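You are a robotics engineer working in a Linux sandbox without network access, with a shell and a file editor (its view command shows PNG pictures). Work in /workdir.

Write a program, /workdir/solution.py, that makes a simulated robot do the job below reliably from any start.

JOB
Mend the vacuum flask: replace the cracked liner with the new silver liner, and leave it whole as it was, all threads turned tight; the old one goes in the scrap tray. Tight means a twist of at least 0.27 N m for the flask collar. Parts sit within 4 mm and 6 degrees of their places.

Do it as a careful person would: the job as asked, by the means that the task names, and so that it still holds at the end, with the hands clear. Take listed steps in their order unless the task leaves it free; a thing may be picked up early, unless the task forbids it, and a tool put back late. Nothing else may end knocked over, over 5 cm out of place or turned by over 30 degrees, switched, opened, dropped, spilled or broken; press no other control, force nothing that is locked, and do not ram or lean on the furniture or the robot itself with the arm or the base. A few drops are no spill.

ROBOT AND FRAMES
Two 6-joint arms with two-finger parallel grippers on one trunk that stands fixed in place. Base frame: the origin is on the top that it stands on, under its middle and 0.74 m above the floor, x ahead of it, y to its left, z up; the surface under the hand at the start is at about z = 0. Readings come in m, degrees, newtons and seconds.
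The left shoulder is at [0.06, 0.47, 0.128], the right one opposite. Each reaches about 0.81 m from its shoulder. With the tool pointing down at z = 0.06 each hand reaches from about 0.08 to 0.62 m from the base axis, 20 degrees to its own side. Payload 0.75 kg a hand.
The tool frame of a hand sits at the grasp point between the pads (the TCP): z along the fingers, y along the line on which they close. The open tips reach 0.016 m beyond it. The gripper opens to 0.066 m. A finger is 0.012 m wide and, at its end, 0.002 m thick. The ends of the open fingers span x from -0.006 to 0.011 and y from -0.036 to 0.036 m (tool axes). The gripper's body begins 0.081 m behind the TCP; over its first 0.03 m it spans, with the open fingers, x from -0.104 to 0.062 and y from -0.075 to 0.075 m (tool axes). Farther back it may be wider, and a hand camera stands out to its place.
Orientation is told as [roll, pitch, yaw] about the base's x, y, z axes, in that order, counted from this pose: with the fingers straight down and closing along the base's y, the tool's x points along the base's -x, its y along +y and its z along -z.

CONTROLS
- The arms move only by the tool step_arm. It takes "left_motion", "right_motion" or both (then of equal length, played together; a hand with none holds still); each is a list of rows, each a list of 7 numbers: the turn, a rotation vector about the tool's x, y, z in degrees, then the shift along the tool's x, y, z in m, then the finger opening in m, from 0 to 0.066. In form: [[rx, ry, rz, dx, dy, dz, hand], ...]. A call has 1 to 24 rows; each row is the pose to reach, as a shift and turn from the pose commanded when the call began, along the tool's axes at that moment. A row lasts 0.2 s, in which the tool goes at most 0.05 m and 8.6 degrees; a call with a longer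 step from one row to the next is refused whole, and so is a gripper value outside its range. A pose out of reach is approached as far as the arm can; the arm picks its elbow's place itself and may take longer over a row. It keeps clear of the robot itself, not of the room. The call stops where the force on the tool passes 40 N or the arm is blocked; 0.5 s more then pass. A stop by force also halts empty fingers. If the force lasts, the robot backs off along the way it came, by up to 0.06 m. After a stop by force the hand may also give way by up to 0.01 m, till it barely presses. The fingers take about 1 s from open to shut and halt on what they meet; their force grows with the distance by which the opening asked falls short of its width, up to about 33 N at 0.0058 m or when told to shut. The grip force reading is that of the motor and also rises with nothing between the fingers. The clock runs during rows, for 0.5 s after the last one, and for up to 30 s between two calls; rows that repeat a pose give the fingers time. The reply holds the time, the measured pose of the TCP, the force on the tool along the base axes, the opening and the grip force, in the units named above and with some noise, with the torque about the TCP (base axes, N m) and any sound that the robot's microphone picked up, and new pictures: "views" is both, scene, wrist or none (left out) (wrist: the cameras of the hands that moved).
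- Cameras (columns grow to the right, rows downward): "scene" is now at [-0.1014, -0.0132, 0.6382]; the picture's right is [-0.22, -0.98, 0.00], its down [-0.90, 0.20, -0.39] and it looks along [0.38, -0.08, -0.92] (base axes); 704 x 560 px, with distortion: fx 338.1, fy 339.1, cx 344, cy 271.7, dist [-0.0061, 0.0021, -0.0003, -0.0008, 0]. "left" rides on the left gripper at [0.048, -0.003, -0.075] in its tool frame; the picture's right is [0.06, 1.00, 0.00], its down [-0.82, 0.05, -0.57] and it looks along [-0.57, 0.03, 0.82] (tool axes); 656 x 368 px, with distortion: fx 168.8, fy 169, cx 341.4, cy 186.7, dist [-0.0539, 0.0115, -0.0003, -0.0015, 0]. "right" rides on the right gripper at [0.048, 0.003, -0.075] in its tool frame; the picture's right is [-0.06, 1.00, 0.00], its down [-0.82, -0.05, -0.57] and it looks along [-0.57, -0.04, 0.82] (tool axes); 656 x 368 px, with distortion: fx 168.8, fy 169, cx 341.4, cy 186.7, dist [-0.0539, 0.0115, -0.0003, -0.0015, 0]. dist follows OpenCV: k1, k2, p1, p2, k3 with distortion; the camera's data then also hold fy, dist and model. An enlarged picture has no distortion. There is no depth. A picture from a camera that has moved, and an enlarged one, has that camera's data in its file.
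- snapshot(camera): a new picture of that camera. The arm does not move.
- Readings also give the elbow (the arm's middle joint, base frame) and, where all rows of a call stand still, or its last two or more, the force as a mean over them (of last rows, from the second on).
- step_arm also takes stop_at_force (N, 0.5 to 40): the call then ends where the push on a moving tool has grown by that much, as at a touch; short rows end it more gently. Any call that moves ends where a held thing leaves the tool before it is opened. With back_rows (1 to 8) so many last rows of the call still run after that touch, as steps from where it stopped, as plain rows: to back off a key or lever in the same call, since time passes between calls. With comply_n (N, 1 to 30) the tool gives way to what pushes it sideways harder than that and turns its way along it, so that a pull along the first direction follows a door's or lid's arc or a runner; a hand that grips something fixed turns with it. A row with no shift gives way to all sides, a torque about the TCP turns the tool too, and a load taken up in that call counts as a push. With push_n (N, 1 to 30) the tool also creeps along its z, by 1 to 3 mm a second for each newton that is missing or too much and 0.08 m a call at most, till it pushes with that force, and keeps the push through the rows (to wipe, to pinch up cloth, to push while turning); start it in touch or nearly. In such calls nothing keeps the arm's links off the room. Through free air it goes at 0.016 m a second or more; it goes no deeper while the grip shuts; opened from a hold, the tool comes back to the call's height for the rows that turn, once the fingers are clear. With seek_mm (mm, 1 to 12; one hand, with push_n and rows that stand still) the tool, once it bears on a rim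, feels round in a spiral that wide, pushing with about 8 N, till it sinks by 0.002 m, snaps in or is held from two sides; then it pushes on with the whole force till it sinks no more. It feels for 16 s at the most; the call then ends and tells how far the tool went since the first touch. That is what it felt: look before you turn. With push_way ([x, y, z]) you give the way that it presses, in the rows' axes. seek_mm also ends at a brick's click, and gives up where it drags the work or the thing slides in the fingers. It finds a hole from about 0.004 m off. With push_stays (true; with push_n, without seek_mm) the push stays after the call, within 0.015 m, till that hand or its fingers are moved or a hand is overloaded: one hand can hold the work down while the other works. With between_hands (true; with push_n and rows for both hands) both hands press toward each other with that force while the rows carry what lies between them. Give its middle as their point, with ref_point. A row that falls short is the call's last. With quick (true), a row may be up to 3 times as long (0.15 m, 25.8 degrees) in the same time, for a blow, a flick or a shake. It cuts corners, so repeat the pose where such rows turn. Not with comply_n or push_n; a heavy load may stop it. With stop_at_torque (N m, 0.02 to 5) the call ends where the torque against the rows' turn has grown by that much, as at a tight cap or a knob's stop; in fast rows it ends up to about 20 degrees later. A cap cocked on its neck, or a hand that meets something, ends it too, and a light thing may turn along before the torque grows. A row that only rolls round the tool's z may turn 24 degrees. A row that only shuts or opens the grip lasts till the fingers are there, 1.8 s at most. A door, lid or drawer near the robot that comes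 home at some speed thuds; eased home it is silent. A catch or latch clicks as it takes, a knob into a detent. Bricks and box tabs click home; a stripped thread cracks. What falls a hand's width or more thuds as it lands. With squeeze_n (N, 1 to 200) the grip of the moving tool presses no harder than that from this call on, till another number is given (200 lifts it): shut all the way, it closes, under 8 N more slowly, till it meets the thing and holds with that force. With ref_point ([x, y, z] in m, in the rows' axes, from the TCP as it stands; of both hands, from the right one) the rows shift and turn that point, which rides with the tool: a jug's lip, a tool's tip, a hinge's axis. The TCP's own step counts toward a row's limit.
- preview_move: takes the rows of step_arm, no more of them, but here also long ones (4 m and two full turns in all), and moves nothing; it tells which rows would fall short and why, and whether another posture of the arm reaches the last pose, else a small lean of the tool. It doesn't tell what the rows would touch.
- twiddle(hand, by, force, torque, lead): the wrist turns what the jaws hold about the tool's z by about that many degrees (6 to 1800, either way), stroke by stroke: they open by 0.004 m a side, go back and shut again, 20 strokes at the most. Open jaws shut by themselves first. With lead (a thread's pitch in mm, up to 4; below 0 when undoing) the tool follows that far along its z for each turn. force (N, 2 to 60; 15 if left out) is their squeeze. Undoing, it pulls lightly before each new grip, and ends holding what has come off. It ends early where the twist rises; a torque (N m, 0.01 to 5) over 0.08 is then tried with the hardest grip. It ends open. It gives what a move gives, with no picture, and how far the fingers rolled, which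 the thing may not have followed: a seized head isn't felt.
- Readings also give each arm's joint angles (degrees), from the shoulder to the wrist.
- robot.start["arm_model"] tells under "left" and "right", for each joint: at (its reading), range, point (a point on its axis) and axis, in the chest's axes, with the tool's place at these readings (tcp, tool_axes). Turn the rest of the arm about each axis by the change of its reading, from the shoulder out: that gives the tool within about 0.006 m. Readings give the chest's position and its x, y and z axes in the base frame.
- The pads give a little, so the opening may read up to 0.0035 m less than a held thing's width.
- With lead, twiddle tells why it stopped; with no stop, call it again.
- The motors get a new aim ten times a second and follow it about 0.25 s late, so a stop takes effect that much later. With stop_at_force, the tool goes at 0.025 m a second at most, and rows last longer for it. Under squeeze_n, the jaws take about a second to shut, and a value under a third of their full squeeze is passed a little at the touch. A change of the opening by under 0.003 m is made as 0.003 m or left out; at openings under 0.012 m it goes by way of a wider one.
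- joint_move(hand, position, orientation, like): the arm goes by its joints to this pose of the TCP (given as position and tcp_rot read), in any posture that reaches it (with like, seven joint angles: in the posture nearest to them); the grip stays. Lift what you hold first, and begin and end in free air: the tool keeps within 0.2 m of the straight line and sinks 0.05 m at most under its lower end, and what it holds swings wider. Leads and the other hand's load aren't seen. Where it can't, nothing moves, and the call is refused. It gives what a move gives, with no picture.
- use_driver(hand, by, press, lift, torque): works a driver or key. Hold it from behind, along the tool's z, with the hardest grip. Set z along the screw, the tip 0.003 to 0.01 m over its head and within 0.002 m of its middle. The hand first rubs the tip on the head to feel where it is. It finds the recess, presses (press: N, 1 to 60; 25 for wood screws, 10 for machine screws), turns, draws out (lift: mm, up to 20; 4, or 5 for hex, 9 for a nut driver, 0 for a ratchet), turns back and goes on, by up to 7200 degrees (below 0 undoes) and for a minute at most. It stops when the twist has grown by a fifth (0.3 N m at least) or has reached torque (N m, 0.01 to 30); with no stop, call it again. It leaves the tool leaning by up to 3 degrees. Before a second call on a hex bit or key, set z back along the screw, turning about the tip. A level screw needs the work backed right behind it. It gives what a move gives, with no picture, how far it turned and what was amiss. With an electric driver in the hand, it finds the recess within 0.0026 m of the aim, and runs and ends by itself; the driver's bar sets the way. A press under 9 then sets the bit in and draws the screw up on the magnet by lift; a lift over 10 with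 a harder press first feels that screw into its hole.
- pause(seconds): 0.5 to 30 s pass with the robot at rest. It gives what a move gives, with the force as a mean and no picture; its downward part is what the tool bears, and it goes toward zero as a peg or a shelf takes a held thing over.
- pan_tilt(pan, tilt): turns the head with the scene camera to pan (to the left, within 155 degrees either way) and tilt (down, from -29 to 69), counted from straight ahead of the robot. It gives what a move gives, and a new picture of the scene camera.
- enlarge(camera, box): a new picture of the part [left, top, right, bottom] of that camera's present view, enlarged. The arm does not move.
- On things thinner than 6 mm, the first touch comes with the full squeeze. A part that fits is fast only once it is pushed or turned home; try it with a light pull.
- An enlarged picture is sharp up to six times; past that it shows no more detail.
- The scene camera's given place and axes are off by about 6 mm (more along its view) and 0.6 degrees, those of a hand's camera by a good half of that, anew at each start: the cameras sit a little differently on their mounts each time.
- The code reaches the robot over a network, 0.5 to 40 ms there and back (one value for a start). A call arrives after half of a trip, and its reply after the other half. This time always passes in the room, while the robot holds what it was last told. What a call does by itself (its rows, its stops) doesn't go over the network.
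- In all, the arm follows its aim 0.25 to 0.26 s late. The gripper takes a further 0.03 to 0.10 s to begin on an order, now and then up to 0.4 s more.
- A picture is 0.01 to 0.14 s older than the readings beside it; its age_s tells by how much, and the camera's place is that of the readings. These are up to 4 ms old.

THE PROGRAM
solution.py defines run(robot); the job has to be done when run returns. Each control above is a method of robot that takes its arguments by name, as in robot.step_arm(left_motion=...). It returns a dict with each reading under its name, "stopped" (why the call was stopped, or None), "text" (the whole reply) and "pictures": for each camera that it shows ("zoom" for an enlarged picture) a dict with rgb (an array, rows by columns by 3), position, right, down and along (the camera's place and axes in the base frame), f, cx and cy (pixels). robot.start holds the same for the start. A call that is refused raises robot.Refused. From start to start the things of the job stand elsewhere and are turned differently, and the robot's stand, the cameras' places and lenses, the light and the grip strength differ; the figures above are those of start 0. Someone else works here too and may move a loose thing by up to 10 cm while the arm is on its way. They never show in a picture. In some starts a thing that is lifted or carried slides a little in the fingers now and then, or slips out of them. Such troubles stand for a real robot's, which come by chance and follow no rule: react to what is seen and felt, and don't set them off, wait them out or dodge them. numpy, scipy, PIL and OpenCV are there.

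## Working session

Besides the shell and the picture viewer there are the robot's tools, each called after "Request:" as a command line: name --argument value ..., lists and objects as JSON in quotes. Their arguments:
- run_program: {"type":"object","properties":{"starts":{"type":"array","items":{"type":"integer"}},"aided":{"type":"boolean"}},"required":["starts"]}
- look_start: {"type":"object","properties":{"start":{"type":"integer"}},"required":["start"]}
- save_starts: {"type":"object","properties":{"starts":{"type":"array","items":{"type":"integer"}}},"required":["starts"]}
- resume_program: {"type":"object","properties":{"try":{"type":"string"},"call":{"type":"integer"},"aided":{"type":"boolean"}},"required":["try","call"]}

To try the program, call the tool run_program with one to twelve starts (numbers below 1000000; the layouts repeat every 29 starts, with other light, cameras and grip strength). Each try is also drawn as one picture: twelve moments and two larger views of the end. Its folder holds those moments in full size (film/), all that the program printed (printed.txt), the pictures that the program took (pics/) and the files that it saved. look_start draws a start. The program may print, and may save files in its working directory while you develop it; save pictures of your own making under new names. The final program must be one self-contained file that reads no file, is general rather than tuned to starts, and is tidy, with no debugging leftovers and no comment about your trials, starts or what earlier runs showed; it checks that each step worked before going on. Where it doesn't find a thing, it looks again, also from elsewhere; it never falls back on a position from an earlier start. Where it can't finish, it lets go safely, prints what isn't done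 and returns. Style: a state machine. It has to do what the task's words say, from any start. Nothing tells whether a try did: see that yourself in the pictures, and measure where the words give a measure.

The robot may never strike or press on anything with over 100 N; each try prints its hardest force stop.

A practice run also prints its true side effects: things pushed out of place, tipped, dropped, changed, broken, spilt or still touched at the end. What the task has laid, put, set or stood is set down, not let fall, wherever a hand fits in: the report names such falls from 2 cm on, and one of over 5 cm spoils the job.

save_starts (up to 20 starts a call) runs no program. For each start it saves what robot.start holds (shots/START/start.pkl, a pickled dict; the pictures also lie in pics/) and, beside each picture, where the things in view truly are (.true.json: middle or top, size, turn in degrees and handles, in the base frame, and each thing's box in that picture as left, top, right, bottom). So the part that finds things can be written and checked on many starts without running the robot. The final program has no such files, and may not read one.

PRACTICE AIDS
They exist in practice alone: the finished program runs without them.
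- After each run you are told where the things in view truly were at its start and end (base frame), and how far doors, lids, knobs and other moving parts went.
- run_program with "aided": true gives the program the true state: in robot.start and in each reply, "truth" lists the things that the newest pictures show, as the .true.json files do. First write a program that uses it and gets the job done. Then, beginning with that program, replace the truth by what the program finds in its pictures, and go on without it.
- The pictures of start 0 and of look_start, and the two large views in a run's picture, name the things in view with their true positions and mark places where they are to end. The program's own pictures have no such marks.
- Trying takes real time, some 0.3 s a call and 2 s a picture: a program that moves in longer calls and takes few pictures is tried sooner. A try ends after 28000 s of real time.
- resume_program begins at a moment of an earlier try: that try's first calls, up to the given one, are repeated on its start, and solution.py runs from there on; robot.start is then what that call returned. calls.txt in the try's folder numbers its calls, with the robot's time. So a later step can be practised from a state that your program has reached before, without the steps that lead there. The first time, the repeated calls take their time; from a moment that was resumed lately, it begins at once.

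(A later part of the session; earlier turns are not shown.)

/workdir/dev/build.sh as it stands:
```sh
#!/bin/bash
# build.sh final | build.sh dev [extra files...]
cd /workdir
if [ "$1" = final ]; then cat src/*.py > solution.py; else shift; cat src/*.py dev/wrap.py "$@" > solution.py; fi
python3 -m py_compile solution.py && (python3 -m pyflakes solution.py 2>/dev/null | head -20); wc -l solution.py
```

```bash
cd /workdir; cat src/30_parts.py src/65_hand.py src/60_arm.py
```

```text
# --------------------------------------------------------------------------------------
# The flask's parts
# --------------------------------------------------------------------------------------

def in_mm(colour, *corners):
    return colour, [(c[0] / 1000, c[1] / 1000, *c[2:]) for c in corners]


def liner_shape(colour, ledge):
    return Shape(in_mm(colour, (0, 0), (22, 0, 0.2), (29.1, 3.6, 0.2), (32, 14, 0), (32, 117, 0), (30.2, 130, 0),
                       (24.6, 142, ledge), (18, 142), (18, 176, 0.5), (14.3, 176, 0.5), (14.3, 146), (0, 146)))


CASING_SHAPE = Shape(in_mm("cream", (0, 0), (41, 0, 0.3), (41, 6, 0.2), (0, 6)),
                     in_mm("red", (0, 6), (40.1, 6), (40.1, 123, 0.3), (36.6, 123), (36.6, 135, 0.3),
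                           (35, 135, 0.3), (35, 12), (0, 12)))
COLLAR_SHAPE = Shape(in_mm("cream", (38, 0), (41.7, 0, 0.3), (41.7, 14, 0.3), (30, 47.3, 0.3), (24.3, 47.3),
                           (24.3, 67, 0.3), (19.2, 67, 0.3), (19.2, 44), (26.5, 44), (38, 12)))
CUP_SHAPE = Shape(in_mm("red", (25.5, 0), (28.8, 0, 0.3), (28.8, 46.4, 0.3), (0, 47), (0, 44), (25.5, 44)))
CORK_SHAPE = Shape(in_mm("cork", (0, 0), (12, 0, 0.3), (13.5, 16), (17.5, 16, 0.3), (17.5, 35, 0.3), (0, 36)))
SEAL_SHAPE = Shape(in_mm("orange", (18.55, 0, 0.3), (25.35, 0, 0.3), (25.35, 12, 0.3), (18.55, 12, 0.3)))

OPEN = 0.066

# seat: height of the part's underside in the flask; depth: how far it has to rise to come clear of that;
# touch: height over its underside at which the pads hold it; width: the fingers' gap on it, within give;
# aside: where its axis lies in tool x and y; opening: the gap on the way round it; squeeze in newtons.
Part = namedtuple("Part", "name shape seat depth touch width give aside opening squeeze",
                  defaults=(None, None, None, 0.004, (0.002, 0.0), OPEN, 200))
CASING = Part("casing", CASING_SHAPE, 0.0)
OLD_LINER = Part("cracked liner", liner_shape("tarnish", 0.3), 0.012, 0.123, 0.158, 0.0355)
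NEW_LINER = Part("new liner", liner_shape(None, 1.0), 0.012, 0.123, 0.158, 0.0355)
COLLAR = Part("collar", COLLAR_SHAPE, 0.123, 0.065, 0.060, 0.0485)
CORK = Part("cork", CORK_SHAPE, 0.172, 0.018, 0.033, 0.033)
CUP = Part("cup", CUP_SHAPE, 0.170, 0.038, 0.031, 0.057)

# The soft seal stays round only if it is held by its wall.  On the neck no finger fits inside it: there
# it is taken across, so lightly that it does not pinch the neck, and it flattens as it comes off.
SEAL = Part("seal", SEAL_SHAPE, 0.154, 0.034, 0.015, 0.006, 0.0035, (0.0035, 0.0224), 0.022, 12)
SEAL_ACROSS = SEAL._replace(touch=0.0095, width=0.039, give=0.014, aside=(0.003, 0.0), opening=OPEN, squeeze=3)
SEAL_LAP = 0.007

TOP_PARTS = [SEAL, COLLAR, CORK, CUP]
PARTS = {part.name: part for part in (OLD_LINER, NEW_LINER, *TOP_PARTS)}
THREAD_PITCH, THREAD_LENGTH, COLLAR_TAPER = 0.004, 0.008, 18.0


@lru_cache(maxsize=None)
def stacked(*parts):
    """The shape of these parts as they sit in the flask."""
    return Shape(*[piece for part in parts for piece in part.shape.raised(part.seat).pieces])


FLASK = CUP._replace(name="flask", shape=stacked(CASING, COLLAR, CUP), seat=0.0, touch=CUP.seat + CUP.touch)


# --------------------------------------------------------------------------------------
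# Handling the parts
# --------------------------------------------------------------------------------------

PAD = 0.008
YAWS = np.arange(0.0, 360.0, 15.0)
LEANS = np.arange(0.0, 91.0, 15.0)[:, None]


def hand_on(part, pose, yaw, lean):
    """Tool position and axes with the pads on a part; yaw and lean count as if it stood upright."""
    axes = swing(UP, pose.axis) @ tool_axes(yaw, lean)
    return pose.at(part.touch) - axes @ [*part.aside, PAD], axes


def stand_off(part, axis, axes, margin):
    """The shift back along the tool that takes the fingertips from a part to margin clear of it."""
    cosine = np.clip(-axes[..., 2] @ axis, 0, 1)
    beyond = (part.shape.top - part.touch) * cosine + part.shape.radius * np.sqrt(1 - cosine ** 2)
    return -axes[..., 2] * (beyond + TIP - PAD + margin)[..., None]


def hand_on_handle(foot, handle, lean):
    return foot + heading(handle) * (HANDLE_REACH - 0.006) + UP * 0.085, tool_axes(handle + 180, lean)


def realigned(pose, height, axis):
    """A pose turned to another axis about its point at this height."""
    return Pose(pose.at(height) - axis * height, axis)


class Hand(Arm):
    """An arm that takes round parts and puts them in place; hold is the held part's pose in tool axes."""

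    def __init__(self, rig, side, room):
        super().__init__(rig, side, room)
        self.part = self.hold = None

    def costs(self, positions, axes, shifts, without):
        postures = self.postures_for(positions, axes, shifts)
        detour = np.nan_to_num(np.abs(postures[..., 0, 3:] - self.posture[3:]).sum(-1))
        return self.strain(postures, without) + 0.0003 * detour

    def grasp_costs(self, part, pose, yaws, leans, rise, without):
        """How hard it is to hold a part in each of these ways and raise it, or to put it there."""
        positions, axes = hand_on(part, pose, yaws, leans)
        positions = np.where(np.abs(axes[..., 2, 1:2]) < 0.15, positions, np.nan)
        return self.costs(positions, axes, [stand_off(part, pose.axis, axes, 0.025), UP * rise], without) + leans / 150

    def taking_costs(self, part, pose, yaws, leans, rise, without):
        """Likewise for taking it: the arm is least sure along its reach, so a snug grasp should close across that."""
        positions, axes = hand_on(part, pose, yaws, leans)
        along_reach = np.sum((positions - self.link.shoulder) * axes[..., 1], -1)
        return self.grasp_costs(part, pose, yaws, leans, rise, without) + (0.015 * along_reach / (part.opening - part.width)) ** 2

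    def best_grasp(self, part, pose, leans, rise, without):
        """The easiest yaw and lean at which to take a part."""
        yaws = bearing(pose.axis) + YAWS
        costs = self.taking_costs(part, pose, yaws, leans, rise, without)
        if not np.isfinite(costs.min()):
            raise Trouble(f"the {self.side} arm cannot get at the {part.name}")
        lean, yaw = least(costs)
        return yaws[yaw], leans[lean, 0]

    def rest(self):
        position = np.array([0.28, -0.42 * self.link.mirror, 0.34])
        if norm(position - self.position) > 0.03 or angle_between(self.axes[:, 2], -UP) > 10:
            self.approach(position, tool_axes(0.0), within=0.015)

    def withdraw(self, distance):
        self.slide(self.position - self.axes[:, 2] * distance, within=0.004, pace=0.3)

    # ---- taking

    def reach_for(self, part, pose, yaw, lean, locate):
        """Bring the open fingers round a part, aiming by what locate(hand, reach) sees; gives its pose."""
        position, axes = hand_on(part, pose, yaw, lean)
        self.approach(position, axes, stand_off(part, pose.axis, axes, 0.03))
        for reach in (0.025, 0.008, 0.008, 0.008):
            before, pose = pose, locate(self, reach)
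            position, axes = hand_on(part, pose, yaw, lean)
            self.slide(position + stand_off(part, pose.axis, axes, 0.008), axes, within=0.001)
            if reach < 0.01 and norm(pose.at(part.touch) - before.at(part.touch)) < 0.003:
                break
        else:
            raise Trouble(f"the {part.name} does not keep still")
        if part.opening != self.opening:
            self.grip(part.opening)
        if self.feel(position, axes, step=0.007) > 0.005:
            raise Trouble(f"the fingers met something on their way round the {part.name}")
        return pose

    def close_on(self, part, pose):
        if abs(self.grip(0.0, part.squeeze) - part.width) > part.give:
            self.grip(part.opening)
            raise Trouble(f"the fingers did not close on the {part.name}")
        self.part, self.hold = part, self.in_tool(pose)
        self.load = balls_of(part.shape, self.hold)

    @property
    def holding(self):
        return self.part is not None and abs(self.gap - self.part.width) <= self.part.give

    def check_hold(self):
        """Look how the part sits in the fingers, unless it is squashed out of shape; gives its pose."""
        part, guess = self.part, self.from_tool(self.hold)
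        if not self.holding:
            raise Trouble(f"the {part.name} has left the fingers")
        if part is SEAL_ACROSS:
            return guess
        view = self.look(envelope(part.shape, guess, 0.012))
        for reach, lean in ((0.005, 4.0), (0.012, 12.0)):
            fit = fit_shape(view, part.shape, guess, reach, lean, reach + 0.001)
            if fit.support > SEEN:
                self.hold = self.in_tool(fit.pose)
                return fit.pose
        raise Trouble(f"the {part.name} does not show in the fingers")

    # ---- putting

    def poses_to_put(self, target, turns):
        """Tool poses that bring the held part to target, turned about its axis by these angles."""
        axes = swing(UP, target.axis) @ about(2, turns) @ swing(self.axes @ self.hold.axis, UP) @ self.axes
        return target.foot - axes @ self.hold.foot, axes

    def bring_over(self, target, depth, turns=YAWS, without=()):
        """Carry the held part to just over the way, depth long, into its place."""
        positions, axes = self.poses_to_put(target, np.asarray(turns, float))
        above = target.axis * (depth + 0.02)
        costs = self.costs(positions, axes, [above, stand_off(self.part, target.axis, axes, 0.015)], without)
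        if not np.isfinite(costs.min()):
            raise Trouble(f"the {self.side} arm cannot put the {self.part.name} there")
        self.approach(positions[least(costs)], axes[least(costs)], above)
        self.check_hold()

    def lower(self, target, depth, within=0.0007):
        """Feel the held part down by depth into its place, and tell how far it stays short of that."""
        position, axes = self.poses_to_put(target, 0.0)
        self.slide(position + target.axis * (depth + 0.005), axes, within)
        stages = [(depth - 0.02, 0.004, 0.004), (0.01, 0.008, 0.006)] if depth > 0.04 else []
        for height, step, give in stages + [(-0.002, 0.004, 0.004)]:
            if self.feel(position + target.axis * height, axes, step, give) > give:
                break
        return float(np.dot(self.position - position, target.axis))

    def set_down(self, spot, turns=YAWS, depth=0.0, without=()):
        """Stand the held part on a spot and let it go; gives its pose."""
        self.bring_over(Pose(spot, UP), depth, turns, without)
        if self.lower(Pose(spot, UP), depth, within=0.003) > 0.008:
            raise Trouble(f"the {self.part.name} does not come down on its place")
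        return realigned(self.leave(), 0.0, UP)

    def let_go(self):
        self.relax()
        self.grip(self.part.opening if self.part else OPEN)
        self.part = self.hold = self.load = None

    def leave(self):
        """Let the part go and draw the fingers off it; gives the pose in which it was left."""
        part, pose = self.part, self.from_tool(self.hold)
        self.let_go()
        self.feel(self.position + stand_off(part, pose.axis, self.axes, 0.012), step=0.008, give=0.01)
        if self.opening != OPEN:
            self.grip(OPEN)
        return pose

    def press(self, point, axes, gap, force):
        """Press the fingertips down on a point till it clicks home or pushes back with this force."""
        position = point - axes @ [0.003, 0, TIP]
        self.approach(position, axes, -0.02 * axes[:, 2])
        self.grip(gap)
        self.slide(position - 0.006 * axes[:, 2], axes, within=0.001)
        for _ in range(18):
            if "snap" in self.lean_on(0.003)["text"] or norm(self.reading("ft_force")) > force:
                break
        self.relax()
        self.feel(position - 0.02 * axes[:, 2], step=0.02, give=0.02)
        self.grip(OPEN)


# --------------------------------------------------------------------------------------
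# Driving the robot
# --------------------------------------------------------------------------------------

class Trouble(Exception):
    """A step did not go as it should."""


class Rig:
    """The robot with its newest readings."""

    def __init__(self, robot):
        self.robot = robot
        self.readings = robot.start

    def call(self, control, **arguments):
        try:
            reply = getattr(self.robot, control)(**arguments)
        except self.robot.Refused as refusal:
            raise Trouble(f"{control} was refused: {refusal}") from refusal
        if "left_position" in reply:
            self.readings = reply
        return reply

    def look(self, pan, tilt):
        return View(self.call("pan_tilt", pan=float(pan), tilt=float(tilt))["pictures"]["scene"])

    def zoom(self, camera, view, points):
        """An enlarged picture of the part of a camera's view that holds these points; of all of it for None."""
        size = np.array([view.width, view.height], float)
        pixels = np.array([0 * size, size]) if points is None else view.project(points)
        low, high = np.clip(pixels.min(0), 0, size), np.clip(pixels.max(0), 0, size)
        half = size / 2 * np.clip(np.max((high - low) / size), 0.17, 1.0)
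        middle = np.clip((low + high) / 2, half, size - half)
        box = [int(round(v)) for v in (*(middle - half), *(middle + half))]
        return View(self.call("enlarge", camera=camera, box=box)["pictures"]["zoom"])


def tightness(gaps):
    """A cost that rises from 0 at a roomy gap to 1 at none."""
    return (np.maximum(ROOMY - gaps, 0) / ROOMY) ** 2


def ball_gaps(centres, radii, other_centres, other_radii):
    """The least gap between two sets of balls, for each of a row of such sets."""
    squares = (np.sum(centres ** 2, -1)[..., None] + np.sum(other_centres ** 2, -1)[:, None]
               - 2 * centres @ other_centres.transpose(0, 2, 1))
    return np.min(np.sqrt(np.maximum(squares, 0)) - radii[:, None] - other_radii, axis=(1, 2))


def way_length(corners):
    return float(np.sum(np.linalg.norm(np.diff(corners, axis=0) * [1, 1, 1, 0.5, 0.5, 0.3], axis=1)))


def densely(corners, step):
    """Postures along a way, about step degrees apart."""
    legs = [np.linspace(a, b, 2 + int(way_length([a, b]) / step))[1:] for a, b in zip(corners, corners[1:])]
    return np.concatenate([[corners[0]], *legs])


def is_posture(posture):
    return not np.isnan(posture).any()


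ROOMY, TOO_CLOSE = 0.035, 0.006


class Arm:
    """One arm: planned and straight moves, its grip and its camera.

    Postures are joint readings.  drive turns them into the poses that the robot reads and is told,
    link into the true ones.  Each joint hangs back from its aim by sag and sticks within play to
    either side of that; both are learnt on the move.
    """
    SAG = np.array([0.0, -1.25, -0.25, 0.0, 0.0, 0.0])
    PLAY = np.array([0.18, 0.95, 0.4, 0.15, 0.2, 0.15])
    STILL = np.array([0.03, 0.04, 0.04, 0.08, 0.08, 0.2])
    OFFSET_SPREAD = np.array([1.0, 1.0, 1.3, 2.0, 1.5, 3.0])
    ROW_SHIFT, ROW_TURN, MOST_ROWS = 0.040, 8.0, 24

    def __init__(self, rig, side, room):
        self.rig, self.side, self.room, self.other = rig, side, room, None
        self.drive, self.link = Linkage(side), Linkage(side)
        self.aim = self.posture
        self.sag, self.play, self.ways = self.SAG.copy(), self.PLAY.copy(), np.zeros(6)
        self.opening = OPEN
        self.load = None
        self.camera = View(rig.robot.start["pictures"][side]).seen_from(*self.read_pose)
        self.camera_offset = np.zeros(3)

    # ---- readings

    def reading(self, name):
        return np.array(self.rig.readings[f"{self.side}_{name}"], float)

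    @property
    def read_pose(self):
        rotation = Rotation.from_euler("xyz", self.reading("tcp_rot"), degrees=True)
        return self.reading("position"), rotation.as_matrix() @ FINGERS_DOWN

    @property
    def posture(self):
        coarse = self.drive.posture_of(self.reading("joint angles"))
        fine = self.drive.solve(*self.read_pose, coarse, slack=20)
        return fine if np.abs(fine - coarse).max() < 2 else coarse

    @property
    def position(self):
        return self.link.chain(self.posture)[2]

    @property
    def axes(self):
        return self.link.chain(self.posture)[3]

    @property
    def gap(self):
        return float(self.reading("finger_gap"))

    def in_tool(self, pose):
        return Pose((pose.foot - self.position) @ self.axes, pose.axis @ self.axes)

    def from_tool(self, pose):
        return Pose(self.position + self.axes @ pose.foot, self.axes @ pose.axis)

    def calibrate(self, sightings, place):
        """Find the joints' offsets that make (posture, pose in tool axes) sightings agree on one upright
        thing that stands near place; gives the misfit that is left, in standard deviations."""
        postures = np.array([posture for posture, _ in sightings])
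        seen = np.array([[pose.at(FLASK.touch), pose.axis] for _, pose in sightings])

        def misfits(offsets):
            _, _, position, axes = self.drive.chain(postures + offsets)
            points, ups = np.einsum("nij,nkj->kni", axes, seen)
            points = points + position - place - UP * FLASK.touch
            middle = points.mean(0) * [1, 1, 0]
            return np.concatenate([np.ravel((points - middle) / 0.0005), np.ravel(ups[:, :2] / 0.004),
                                   middle / 0.006, offsets / self.OFFSET_SPREAD])

        self.link.offsets = least_squares(misfits, self.link.offsets).x
        return float(np.sqrt(np.mean(misfits(self.link.offsets) ** 2)))

    # ---- planning

    def clearance(self, postures, without=(), working=False):
        """For each posture, how far the arm stays from everything; working fingers may near the bench."""
        if len(postures) > 1000:
            return np.concatenate([self.clearance(half, without, working) for half in np.array_split(postures, 2)])
        centres, radii = self.link.balls(postures, OPEN, self.load)
        hand = len(LINK_RADII) + len(GRIPPER)
        gaps = centres[..., 2] - radii
        gaps[:, hand:] = ROOMY if working else 2 * gaps[:, hand:]
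        gaps = np.minimum(gaps, self.room.distance(centres, without) - radii).min(-1)
        body = slice(len(LINK_RADII) + 2, None)
        gaps = np.minimum(gaps, ball_gaps(centres[:, body], radii[body], centres[:, :9], radii[:9]) + 0.02)
        if "other arm" in without:
            return gaps
        other = self.other
        return np.minimum(gaps, ball_gaps(centres, radii, *other.link.balls(other.posture, other.gap, other.load)))

    def postures_for(self, positions, axes, shifts):
        """For each tool pose, a row of postures: the one for it and those for these shifts from it."""
        first = self.link.solve(positions, axes)
        return np.stack([first] + [self.link.solve(positions + shift, axes, first) for shift in shifts], -2)

    def strain(self, postures, without=()):
        """For each row of postures, how near it comes to obstacles and joint limits; inf where it cannot be."""
        able = np.all(np.abs(postures - postures[..., :1, :])[..., :5] < 50, (-1, -2))
        rows = postures[able]
        spare = np.minimum(np.minimum(rows - LOWEST, HIGHEST - rows).min(-1), np.abs(rows[..., 4])).min(-1)
        gaps = self.clearance(rows.reshape(-1, 6), without, working=True).reshape(rows.shape[:2]).min(-1)
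        costs = np.full(able.shape, np.inf)
        costs[able] = np.where(gaps > TOO_CLOSE, 2 * tightness(gaps) + tightness(0.002 * spare), np.inf)
        return costs

    def route(self, goal):
        """The corners of a short and roomy way to a posture."""
        start = self.posture

        def tucked(posture, radius, height):
            _, wrist, position, axes = self.link.chain(posture)
            inward = max(norm((wrist - self.link.shoulder)[:2]) - radius, 0) * heading(posture[0])
            return self.link.solve(position - inward + UP * max(height - position[2], 0), axes, posture, slack=3)

        ways = [[start, goal]]
        for height in (0.0, 0.1, 0.15, 0.2, 0.24, 0.27, 0.3, 0.34, 0.38, 0.42, 0.46):
            first, last = ([p for p in [tucked(end, 1.0, height)] if is_posture(p)] for end in (start, goal))
            for radius in (1.0, 0.38, 0.3, 0.22):
                middle = [tucked(end, radius, height) for end in (start, goal)]
                if is_posture(middle):
                    ways += [[start, *first, *middle, *last, goal], [start, *middle, goal]]
                    ways += [[start, *first, middle[0], *last, goal], [start, *first, middle[1], *last, goal]]
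        best, lowest = None, np.inf
        for way in sorted(ways, key=way_length):
            if way_length(way) >= lowest:
                break
            gaps = self.clearance(densely(way, 2.0))
            cost = way_length(way) + 100 * np.sum(tightness(gaps))
            if cost < lowest and gaps.min() > min(TOO_CLOSE, gaps[0] - 0.003, gaps[-1] - 0.003):
                best, lowest = way, cost
        if best is None:
            raise Trouble(f"the {self.side} arm finds no free way")
        return best

    # ---- moving

    def send(self, aims, **options):
        """Play postures as rows, and keep track of what the arm was last told."""
        _, _, origin, frame = self.drive.chain(self.aim)
        _, _, positions, axes = self.drive.chain(aims)
        rows = [[*rotvec_of(frame.T @ a), *(p - origin) @ frame, self.opening] for p, a in zip(positions, axes)]
        reply = self.rig.call("step_arm", **{f"{self.side}_motion": np.round(rows, 6).tolist()}, **options)
        stop = reply["stopped"]
        self.aim = self.posture if stop else aims[-1]
        if stop and not ("stop_at_torque" in options and "torque" in stop):
            raise Trouble(f"the {self.side} arm was {stop}")
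        return reply

    def follow(self, corners, pace=1.0, free=True):
        """Go along postures, taking up each joint's play; free tells that nothing should be touched."""
        start, aim = self.posture, self.aim.copy()
        aim[3:] = start[3:] + np.clip(aim[3:] - start[3:], -1, 1)
        anchor, aims, ways = start, [self.aim], np.zeros(6)
        for posture in densely(corners, 1.0):
            way = np.sign(posture - anchor) * (np.abs(posture - anchor) > self.STILL)
            aim = np.where(way == 0, aim, posture + (self.sag + way * self.play) * self.burden(posture))
            anchor, ways = np.where(way == 0, anchor, posture), np.where(way == 0, ways, way)
            aims.append(aim)
        self.play_out(np.array(aims), pace)
        if free:
            lag = (self.aim - self.posture) / self.burden(self.posture)
            miss = np.clip(lag - self.sag - ways * self.play, -1, 1) * (ways != 0)
            turned_back = (ways * self.ways < 0) & (np.abs(corners[-1] - start).max() < 15)
            self.sag += miss * np.where(turned_back, 0.35, 0.7)
            self.play = np.clip(self.play + 0.35 * miss * ways * turned_back, 0.4 * self.PLAY, 1.8 * self.PLAY)
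        self.ways = np.where(ways == 0, self.ways, ways)

    @staticmethod
    def burden(posture):
        """The shoulder's sag and play grow as the arm stretches out."""
        lever = UPPER_ARM * np.sin(np.radians(posture[1])) + FOREARM * np.sin(np.radians(posture[1] + posture[2]))
        return np.array([1, max(lever / 0.44, 0.4), 1, 1, 1, 1])

    def easy_aim(self, posture):
        """The aim with which the arm rests in a posture and pushes no way."""
        return posture + self.sag * self.burden(posture)

    def play_out(self, aims, pace, **options):
        """Play a run of aims, starting gently and easing into its end; tells whether it came to that."""
        _, _, positions, axes = self.drive.chain(aims)
        turns = np.degrees(Rotation.from_matrix(axes[1:] @ axes[:-1].transpose(0, 2, 1)).magnitude())
        shifts = np.linalg.norm(np.diff(positions, axis=0), axis=1)
        effort = np.cumsum([0, *np.maximum(shifts / self.ROW_SHIFT, turns / self.ROW_TURN) / pace + 1e-6])
        cruise = max(int(np.ceil(effort[-1] - 1.25)), 0)
        shares = np.cumsum([0.5] + [1.0] * cruise + [0.5, 0.2, 0.05])
        rows = np.stack([np.interp(shares / shares[-1] * effort[-1], effort, joint) for joint in aims.T], -1)
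        return not any(self.send(part, **options)["stopped"]
                       for part in np.array_split(rows, int(np.ceil(len(rows) / self.MOST_ROWS))))

    def line(self, position, axes):
        """Postures along the straight line to a pose."""
        start, frame = self.position, self.axes
        rotation = rotvec_of(axes @ frame.T)
        postures = [self.posture]
        for share in np.linspace(0, 1, 2 + int(max(norm(position - start) / 0.006, norm(rotation) / 2)))[1:]:
            postures.append(self.link.solve(start + (position - start) * share, turn(rotation * share) @ frame,
                                            postures[-1], slack=4))
            if not np.abs(postures[-1] - postures[-2]).max() < 45:
                raise Trouble(f"the {self.side} arm cannot reach there")
        return postures

    def slide(self, position, axes=None, within=0.002, pace=0.5):
        """Move straight through free air, and correct till the tool is within that of the place sideways."""
        axes = self.axes if axes is None else axes
        for _ in range(10):
            if (norm((position - self.position) * [1, 1, 0.5]) <= within
                    and norm(rotvec_of(axes @ self.axes.T)) <= 0.4 + 200 * within):
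                return
            self.follow(self.line(position, axes), pace)
        if norm(position - self.position) > within + 0.003:
            raise Trouble(f"the {self.side} arm is held up")

    def approach(self, position, axes, shift=np.zeros(3), within=0.003):
        """Go by a planned way to a place that lies shift away from a pose."""
        goal = self.link.solve(position + shift, axes, np.nan_to_num(self.link.solve(position, axes, slack=4)), slack=4)
        if not is_posture(goal):
            raise Trouble(f"the {self.side} arm cannot reach there")
        self.follow(self.route(goal), 1.0 if self.load is None else 0.6)
        self.slide(position + shift, axes, within)

    def feel(self, position, axes=None, step=0.004, give=0.004):
        """Move straight in short steps till the tool is there or stays give behind; tells how far it fell short.

        Near its shoulder the arm is stiffer, so both lengths shrink there."""
        axes, start = self.axes if axes is None else axes, self.position
        way = unit(position - start)
        step, give = np.array([step, give]) * np.clip(norm((start - self.link.shoulder)[:2]) / 0.33, 0.6, 1) ** 2
        for share in np.linspace(0, 1, 1 + int(np.ceil(norm(position - start) / step)))[1:]:
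            target = start + (position - start) * share
            self.follow(self.line(target, axes), 0.25, free=False)
            if np.dot(target - self.position, way) > give:
                break
        return float(np.dot(position - self.position, way))

    def twist(self, angle, advance=0.0, pace=1.0, **options):
        """Roll the tool about its own axis, yielding to a thread's advance; tells whether it came to the end."""
        goal = self.line(self.position + self.axes[:, 2] * advance, self.axes)[-1]
        goal[5] = np.clip(goal[5] + angle, LOWEST[5], HIGHEST[5])
        return self.play_out(densely([self.aim, self.easy_aim(self.posture), self.easy_aim(goal)], 1.0), pace, **options)

    def lean_on(self, distance):
        """Put the aim that much farther along the tool's axis, wherever the tool is held up."""
        _, _, position, axes = self.drive.chain(self.aim)
        goal = self.drive.solve(position + self.axes[:, 2] * distance, axes, self.aim, slack=4)
        if not is_posture(goal):
            raise Trouble(f"the {self.side} arm cannot reach there")
        return self.send(np.linspace(self.aim, goal, 3)[1:])

    def relax(self):
        """Take the aim back to where the arm is, so that it presses on nothing."""
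        self.play_out(np.array([self.aim, self.easy_aim(self.posture)]), 0.25)

    def take_over(self):
        """Give the arm an aim that is known exactly."""
        self.aim = self.posture
        self.rig.call("joint_move", hand=self.side, position=self.reading("position").tolist(),
                      orientation=self.reading("tcp_rot").tolist(), like=self.reading("joint angles").tolist())

    def grip(self, opening, squeeze=200):
        self.opening = float(opening)
        self.send(self.aim[None], squeeze_n=squeeze)
        return self.gap

    # ---- seeing

    def look(self, points):
        """An enlarged view of these points from where the hand's camera truly is."""
        view = self.rig.zoom(self.side, self.camera.carried_to(self.position, self.axes), points)
        view = view.seen_from(*self.read_pose).carried_to(self.position + self.axes @ self.camera_offset, self.axes)
        hide_fingers(view, self.position, self.axes, self.gap)
        return view

    def find_own_camera(self):
        """Learn from the fingertips where the camera really sits; tells whether they showed clearly."""
        view = self.rig.zoom(self.side, self.camera, lattice((-0.02, 0.02), (-0.045, 0.045), [TIP]))
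        offset, clearness = find_camera_offset(view.seen_from(*self.read_pose), self.gap)
        if clearness > 0.1:
            self.camera_offset = offset
        return clearness > 0.1
```

```bash
cd /workdir; cat dev/wrap.py dev/lg.sh dev/res.sh dev/_res.py; ls runs/050_start8 | head -20; ls runs/050_start8 | wc -l
```

```text
# ======================= development wrapper (never in the final file) =======================
import pickle, time, traceback
np.set_printoptions(precision=1, suppress=True, linewidth=200)
_LOG = open("log.txt", "w")
_S = {"n": 0, "pic": 0, "t": 0.0, "truth": None, "reply": None}
def log(*a):
    print(f"[{_S['n']} t={_S['t']:.0f}]", *a, file=_LOG, flush=True)
def mm(v): return np.array(v) * 1000
_call = Rig.call
def _logged(self, control, **k):
    try:
        r = _call(self, control, **k)
    except Trouble as e:
        log("REFUSED", control, e); raise
    _S["n"] += 1; _S["t"] = r.get("time_s", _S["t"]); _S["reply"] = r
    if r.get("truth"): _S["truth"] = r["truth"]
    h = k.get("hand") or next((s for s in ("left", "right") if s + "_motion" in k), None)
    if h:
        rows = k.get(h + "_motion") or [[0] * 7]
        extra = " | ".join(x for x in r["text"].split("\n") if not x.startswith(("left_", "right_", "chest", "head", "time_s")) and "joints allow" not in x)
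        log(f"  {h[0].upper()} {len(rows)}r p={mm(r[h+'_position'])} q={np.delete(r[h+'_joint angles'],2)} F={r[h+'_ft_force']} Mz={r[h+'_moment'][2]} gap={r[h+'_finger_gap']*1000:.1f}/{r[h+'_gripper_force']:.0f}",
            {a: b for a, b in k.items() if not a.endswith("_motion")} or "", r["stopped"] or "", extra[:160])
    return r
Rig.call = _logged
_fit = fit_shape
def fit_shape(view, shape, guess, *a, **k):
    if len(a) > 3: a, k = a[:3], dict(blockers=a[3])
    f = _fit(view, shape, guess, *a, **k)
    _S["pic"] += 1
    hgt = shape.top
    log(f"  fit#{_S['pic']} {'+'.join(str(c) for c, _ in shape.pieces)} top={mm(f.pose.at(hgt))} d={mm(f.pose.at(hgt)-guess.at(hgt))} ax={np.degrees(f.pose.axis[:2])} sup={f.support:.2f} sc={f.score:.2f}")
    im = np.clip(view.rgb * 1.3, 0, 255).astype(np.uint8)
    line = outline_in(view, shape, f.pose, k.get("blockers", ()))
    for p in line.pixels: cv2.circle(im, tuple(np.round(p * 16).astype(int)), 14, (0, 255, 255), -1, cv2.LINE_AA, 4)
    cv2.putText(im, f"#{_S['pic']} {f.support:.2f}", (5, 25), 0, 0.8, (255, 255, 0), 2)
    cv2.imwrite(f"fit{_S['pic']:03d}.jpg", im[..., ::-1])
    state = {a: b for a, b in view.__dict__.items() if a not in ("_made", "rgb", "hidden")}
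    state["jpg"] = cv2.imencode(".jpg", view.rgb.astype(np.uint8), [cv2.IMWRITE_JPEG_QUALITY, 97])[1]
    state["mask"] = cv2.imencode(".png", view.hidden.astype(np.uint8))[1]
    pickle.dump(dict(view=state, pieces=shape.pieces, guess=tuple(guess), a=a, k={x: y for x, y in k.items() if x != "blockers"},
                     blockers=[(s.pieces, tuple(p)) for s, p in k.get("blockers", ())], fit=(tuple(f.pose), f.support)), open(f"fit{_S['pic']:03d}.pkl", "wb"))
    return f
_STEPS = []
def _state(name):
    f = getattr(Job, name)
    def g(self, *a):
        log(f"== {name.upper()} inside={[p.name for p in self.room.inside]}" + (f" station={mm(self.station.foot)} {self.station.handle:.0f}" if self.station and name == "bring_flask" else ""))
        if name != "next_step":
            try: _snapshot(self, name)
            except Exception as e: log("nosnap", e)
        try:
            return f(self, *a)
        except Trouble as e:
            log("!! TROUBLE", e); raise
    setattr(Job, name, g)
_PARTS = {n: globals()[n] for n in 'CASING OLD_LINER NEW_LINER SEAL SEAL_ACROSS COLLAR CORK CUP FLASK'.split()}
def _snapshot(job, name):
    import gzip
    class P(pickle.Pickler):
        def persistent_id(self, o):
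            if o is job.rig.robot: return ("robot",)
            if o is job.rig.readings: return ("readings", {k: v for k, v in o.items() if k not in ("pictures", "truth")})
            if isinstance(o, Part): return ("part", next(n for n, p in _PARTS.items() if p is o))
            if isinstance(o, partial) or type(o).__name__ == "method": return ("empty",)
            if isinstance(o, State): return ("state", o.name)
            if isinstance(o, type) and globals().get(o.__name__) is o and o.__module__ == Job.__module__: return ("class", o.__name__)
            if isinstance(o, np.ndarray) and o.size > 100000 and o.dtype == np.float32: return ("half", o.astype(np.float16))
            if isinstance(o, dict) and o and all(isinstance(v, np.ndarray) and v.size > 100000 for v in o.values()): return ("empty",)
    with gzip.open(f"job{_S['n']:04d}.pkl", "wb", compresslevel=1) as f:
        P(f).dump((job, name, _S["n"], _S["pic"]))
def _restore(path, robot):
    import gzip
    class U(pickle.Unpickler):
        def persistent_load(self, i):
            return {"robot": lambda: robot, "readings": lambda: i[1], "part": lambda: _PARTS[i[1]], "state": lambda: State[i[1]],
                    "class": lambda: globals()[i[1]], "half": lambda: i[1].astype(np.float32), "empty": dict}[i[0]]()
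    job, name, _S["n"], _S["pic"] = U(gzip.open(path)).load()
    return job, name
RESUME, PROBE = None, None
for _n in State:
    if _n is not State.DONE: _state(_n.name.lower())
def _note(cls, name, fmt):
    f = getattr(cls, name)
    def g(self, *a, **k):
        r = f(self, *a, **k)
        log(f" > {name}", fmt(self, a, r)); return r
    setattr(cls, name, g)
_note(Arm, "calibrate", lambda s, a, r: f"{r:.2f} {s.link.offsets}")
_note(Arm, "feel", lambda s, a, r: f"short {r*1000:.1f} off {mm(s.position - a[0])}")
_note(Hand, "check_hold", lambda s, a, r: f"{s.part.name} touch@{mm(s.hold.at(s.part.touch))} tilt {np.degrees(s.hold.axis[:2])}")
_note(Hand, "lower", lambda s, a, r: f"short {r*1000:.1f} target {mm(a[0].foot)}")
_note(Job, "find_flask", lambda s, a, r: f"{r} {mm(s.room.flask.foot) if s.room.flask else None} {s.room.handle}")
_note(Job, "find_part", lambda s, a, r: f"{a[1].name} {r} {mm(s.room.loose[a[1]].foot) if a[1] in s.room.loose else None}")
_note(Job, "grip_collar", lambda s, a, r: f"height {r*1000:.1f}")
_fh = find_handle
def find_handle(*a):
    r = _fh(*a); log("  handle %.0f q=%.2f" % r); return r
_run = run
def run(robot):
    t0 = time.process_time()
    try:
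        if RESUME:
            job, name = _restore(RESUME, robot)
            PROBE(job) if PROBE else job.run(State[name.upper()])
        else: _run(robot)
    except Exception: log(traceback.format_exc()); print("EXC", traceback.format_exc()[-300:])
    log("cpu", round(time.process_time() - t0))
#!/bin/bash
# lg.sh RUN [from to] : condensed log; with a range, every line of those calls
f=/workdir/runs/$1/log.txt
if [ -z "$2" ]; then grep -v -E '^\[[0-9]+ t=[0-9]+\]   [LR] [0-9]+r' $f | sed -E 's/ t=[0-9]+\]/]/; s/cream\+red/cas/; s/ +/ /g; s/\[ /[/g' | cut -c1-150
else awk -v a=$2 -v b=$3 '{n=substr($1,2)+0} n>=a&&n<=b' $f | sed -E 's/cream\+red/cas/; s/ +/ /g; s/\[ /[/g' | cut -c1-${4:-170}; fi
#!/bin/bash
# res.sh RUN CALL [probe.py] : build a dev solution that resumes from that snapshot
cd /workdir; printf 'RESUME = "/workdir/runs/%s/job%04d.pkl"\n' $1 $2 > dev/_res.py; dev/build.sh dev dev/_res.py $3
RESUME = "/workdir/runs/046_start0/job0131.pkl"
calls.txt
film
film.png
fit001.jpg
fit001.pkl
fit002.jpg
fit002.pkl
fit003.jpg
fit003.pkl
fit004.jpg
fit004.pkl
fit005.jpg
fit005.pkl
fit006.jpg
fit006.pkl
fit007.jpg
fit007.pkl
fit008.jpg
fit008.pkl
fit009.jpg
448
```

```bash
cd /workdir; for s in 2 3 5 7 8 9 11; do echo start $s; grep -n TROUBLE runs/050_start$s/log.txt | cut -c1-150; done; dev/lg.sh 050_start8 | grep -E "==|TROUBLE|grip_collar|lower" | sed -n 14,100p
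```

```text
start 2
378:[295 t=518] !! TROUBLE the right arm was stopped in row 5 (right hand): the held thing left the tool; the commanded pose is now the measured one
start 3
629:[514 t=832] !! TROUBLE the new liner does not go in
start 5
667:[534 t=930] !! TROUBLE the right arm was stopped in row 13 (right hand): the held thing left the tool; the commanded pose is now the measured one
688:[551 t=955] !! TROUBLE the collar is not where it should be
842:[682 t=1163] !! TROUBLE the cup is not where it should be
889:[721 t=1223] !! TROUBLE the cup does not show in the fingers
start 7
378:[301 t=530] !! TROUBLE the cracked liner does not come down on its place
443:[350 t=602] !! TROUBLE the cracked liner does not come down on its place
788:[634 t=1072] !! TROUBLE the right arm was stopped in row 15 (right hand): the held thing left the tool; the commanded pose is now the measured one
start 8
790:[656 t=1165] !! TROUBLE the collar does not run down its thread
861:[717 t=1307] !! TROUBLE the right arm was stopped in row 22 (right hand): the held thing left the tool; the commanded pose is now the measured one
1073:[907 t=1692] !! TROUBLE the collar does not run down its thread
1306:[1116 t=2134] !! TROUBLE the collar does not run down its thread
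1516:[1302 t=2540] !! TROUBLE the collar does not run down its thread
start 9
606:[500 t=807] !! TROUBLE the new liner does not go in
761:[622 t=999] !! TROUBLE the casing is not where it should be
1048:[868 t=1462] !! TROUBLE the collar does not run down its thread
1166:[972 t=1695] !! TROUBLE the right arm was stopped in row 24 (right hand): the held thing left the tool; the commanded pose is now the measured on
1201:[1001 t=1746] !! TROUBLE the collar is not where it should be
start 11
156:[112 t=189] !! TROUBLE the cup does not show in the fingers
862:[699 t=1154] !! TROUBLE the cup does not show in the fingers
[115] == TAKE_OFF inside=['cracked liner', 'seal', 'collar', 'cork']
[134] > lower short -0.1 target [420. -380. 0.]
[141] == SURVEY inside=['cracked liner', 'seal', 'collar']
[144] == TAKE_OFF inside=['cracked liner', 'seal', 'collar']
[158] > grip_collar height 0.0
[168] > grip_collar height 2.3
[177] > grip_collar height 5.9
[186] > grip_collar height 8.5
[204] > lower short -1.2 target [340. -520. 0.]
[213] == SURVEY inside=['cracked liner', 'seal']
[216] == TAKE_OFF inside=['cracked liner', 'seal']
[243] > lower short -1.5 target [480. -460. 0.]
[250] == SURVEY inside=['cracked liner']
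[253] == SCRAP inside=['cracked liner']
[324] > lower short 0.5 target [88.9 260.6 4. ]
[344] == SURVEY inside=[]
[349] == STEADY inside=[]
[362] == PUT_ON inside=[]
[402] > lower short 6.0 target [90. -133.9 8.5]
[409] == SURVEY inside=['new liner']
[412] == PUT_ON inside=['new liner']
[446] > lower short -0.9 target [82. -142.2 183.9]
[453] == FASTEN inside=['new liner', 'seal']
[456] == SURVEY inside=['new liner', 'seal']
[459] == PUT_ON inside=['new liner', 'seal']
[494] > lower short -0.1 target [92.2 -129.6 131.3]
[500] == FASTEN inside=['new liner', 'seal', 'collar']
[513] > grip_collar height 9.0
[524] > grip_collar height 6.8
[533] > grip_collar height 5.6
[540] > grip_collar height 5.3
[556] > grip_collar height 8.7
[567] > grip_collar height 5.3
[577] > grip_collar height 2.4
[585] > grip_collar height 2.6
[597] > grip_collar height 2.3
[607] > grip_collar height 6.8
[620] > grip_collar height 2.6
[626] > grip_collar height 2.4
[634] > grip_collar height 6.9
[644] > grip_collar height 3.1
[654] > grip_collar height 4.4
[656] !! TROUBLE the collar does not run down its thread
[656] == RECOVER inside=['new liner', 'seal', 'collar']
[661] == SURVEY inside=['new liner', 'seal', 'collar']
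[665] == FASTEN inside=['new liner', 'seal', 'collar']
[679] > grip_collar height 7.0
[691] > grip_collar height 3.1
[697] > grip_collar height 3.0
[706] > grip_collar height 7.9
[716] > grip_collar height 4.3
[717] !! TROUBLE the right arm was stopped in row 22 (right hand): the held thing left the tool; the commanded pose is now the measured one
[717] == RECOVER inside=['new liner', 'seal', 'collar']
[722] == SURVEY inside=['new liner', 'seal', 'collar']
[725] == FASTEN inside=['new liner', 'seal', 'collar']
[740] > grip_collar height 4.8
[751] > grip_collar height 3.5
[759] > grip_collar height 5.0
[773] > grip_collar height 8.3
[786] > grip_collar height 3.6
[797] > grip_collar height 4.8
[805] > grip_collar height 8.2
[816] > grip_collar height 4.7
[825] > grip_collar height 3.2
[832] > grip_collar height 4.7
[841] > grip_collar height 7.8
[853] > grip_collar height 3.0
[860] > grip_collar height 4.1
[870] > grip_collar height 7.9
[880] > grip_collar height 4.2
[891] > grip_collar height 3.0
[905] > grip_collar height 4.2
[907] !! TROUBLE the collar does not run down its thread
[907] == RECOVER inside=['new liner', 'seal', 'collar']
[913] == SURVEY inside=['new liner', 'seal', 'collar']
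[917] == FASTEN inside=['new liner', 'seal', 'collar']
[938] > grip_collar height 7.4
[948] > grip_collar height 2.9
[954] > grip_collar height 4.1
[963] > grip_collar height 7.7
[978] > grip_collar height 2.8
[992] > grip_collar height 4.0
[1000] > grip_collar height 7.8
[1010] > grip_collar height 3.0
[1016] > grip_collar height 3.6
[1025] > grip_collar height 7.3
[1035] > grip_collar height 4.1
```

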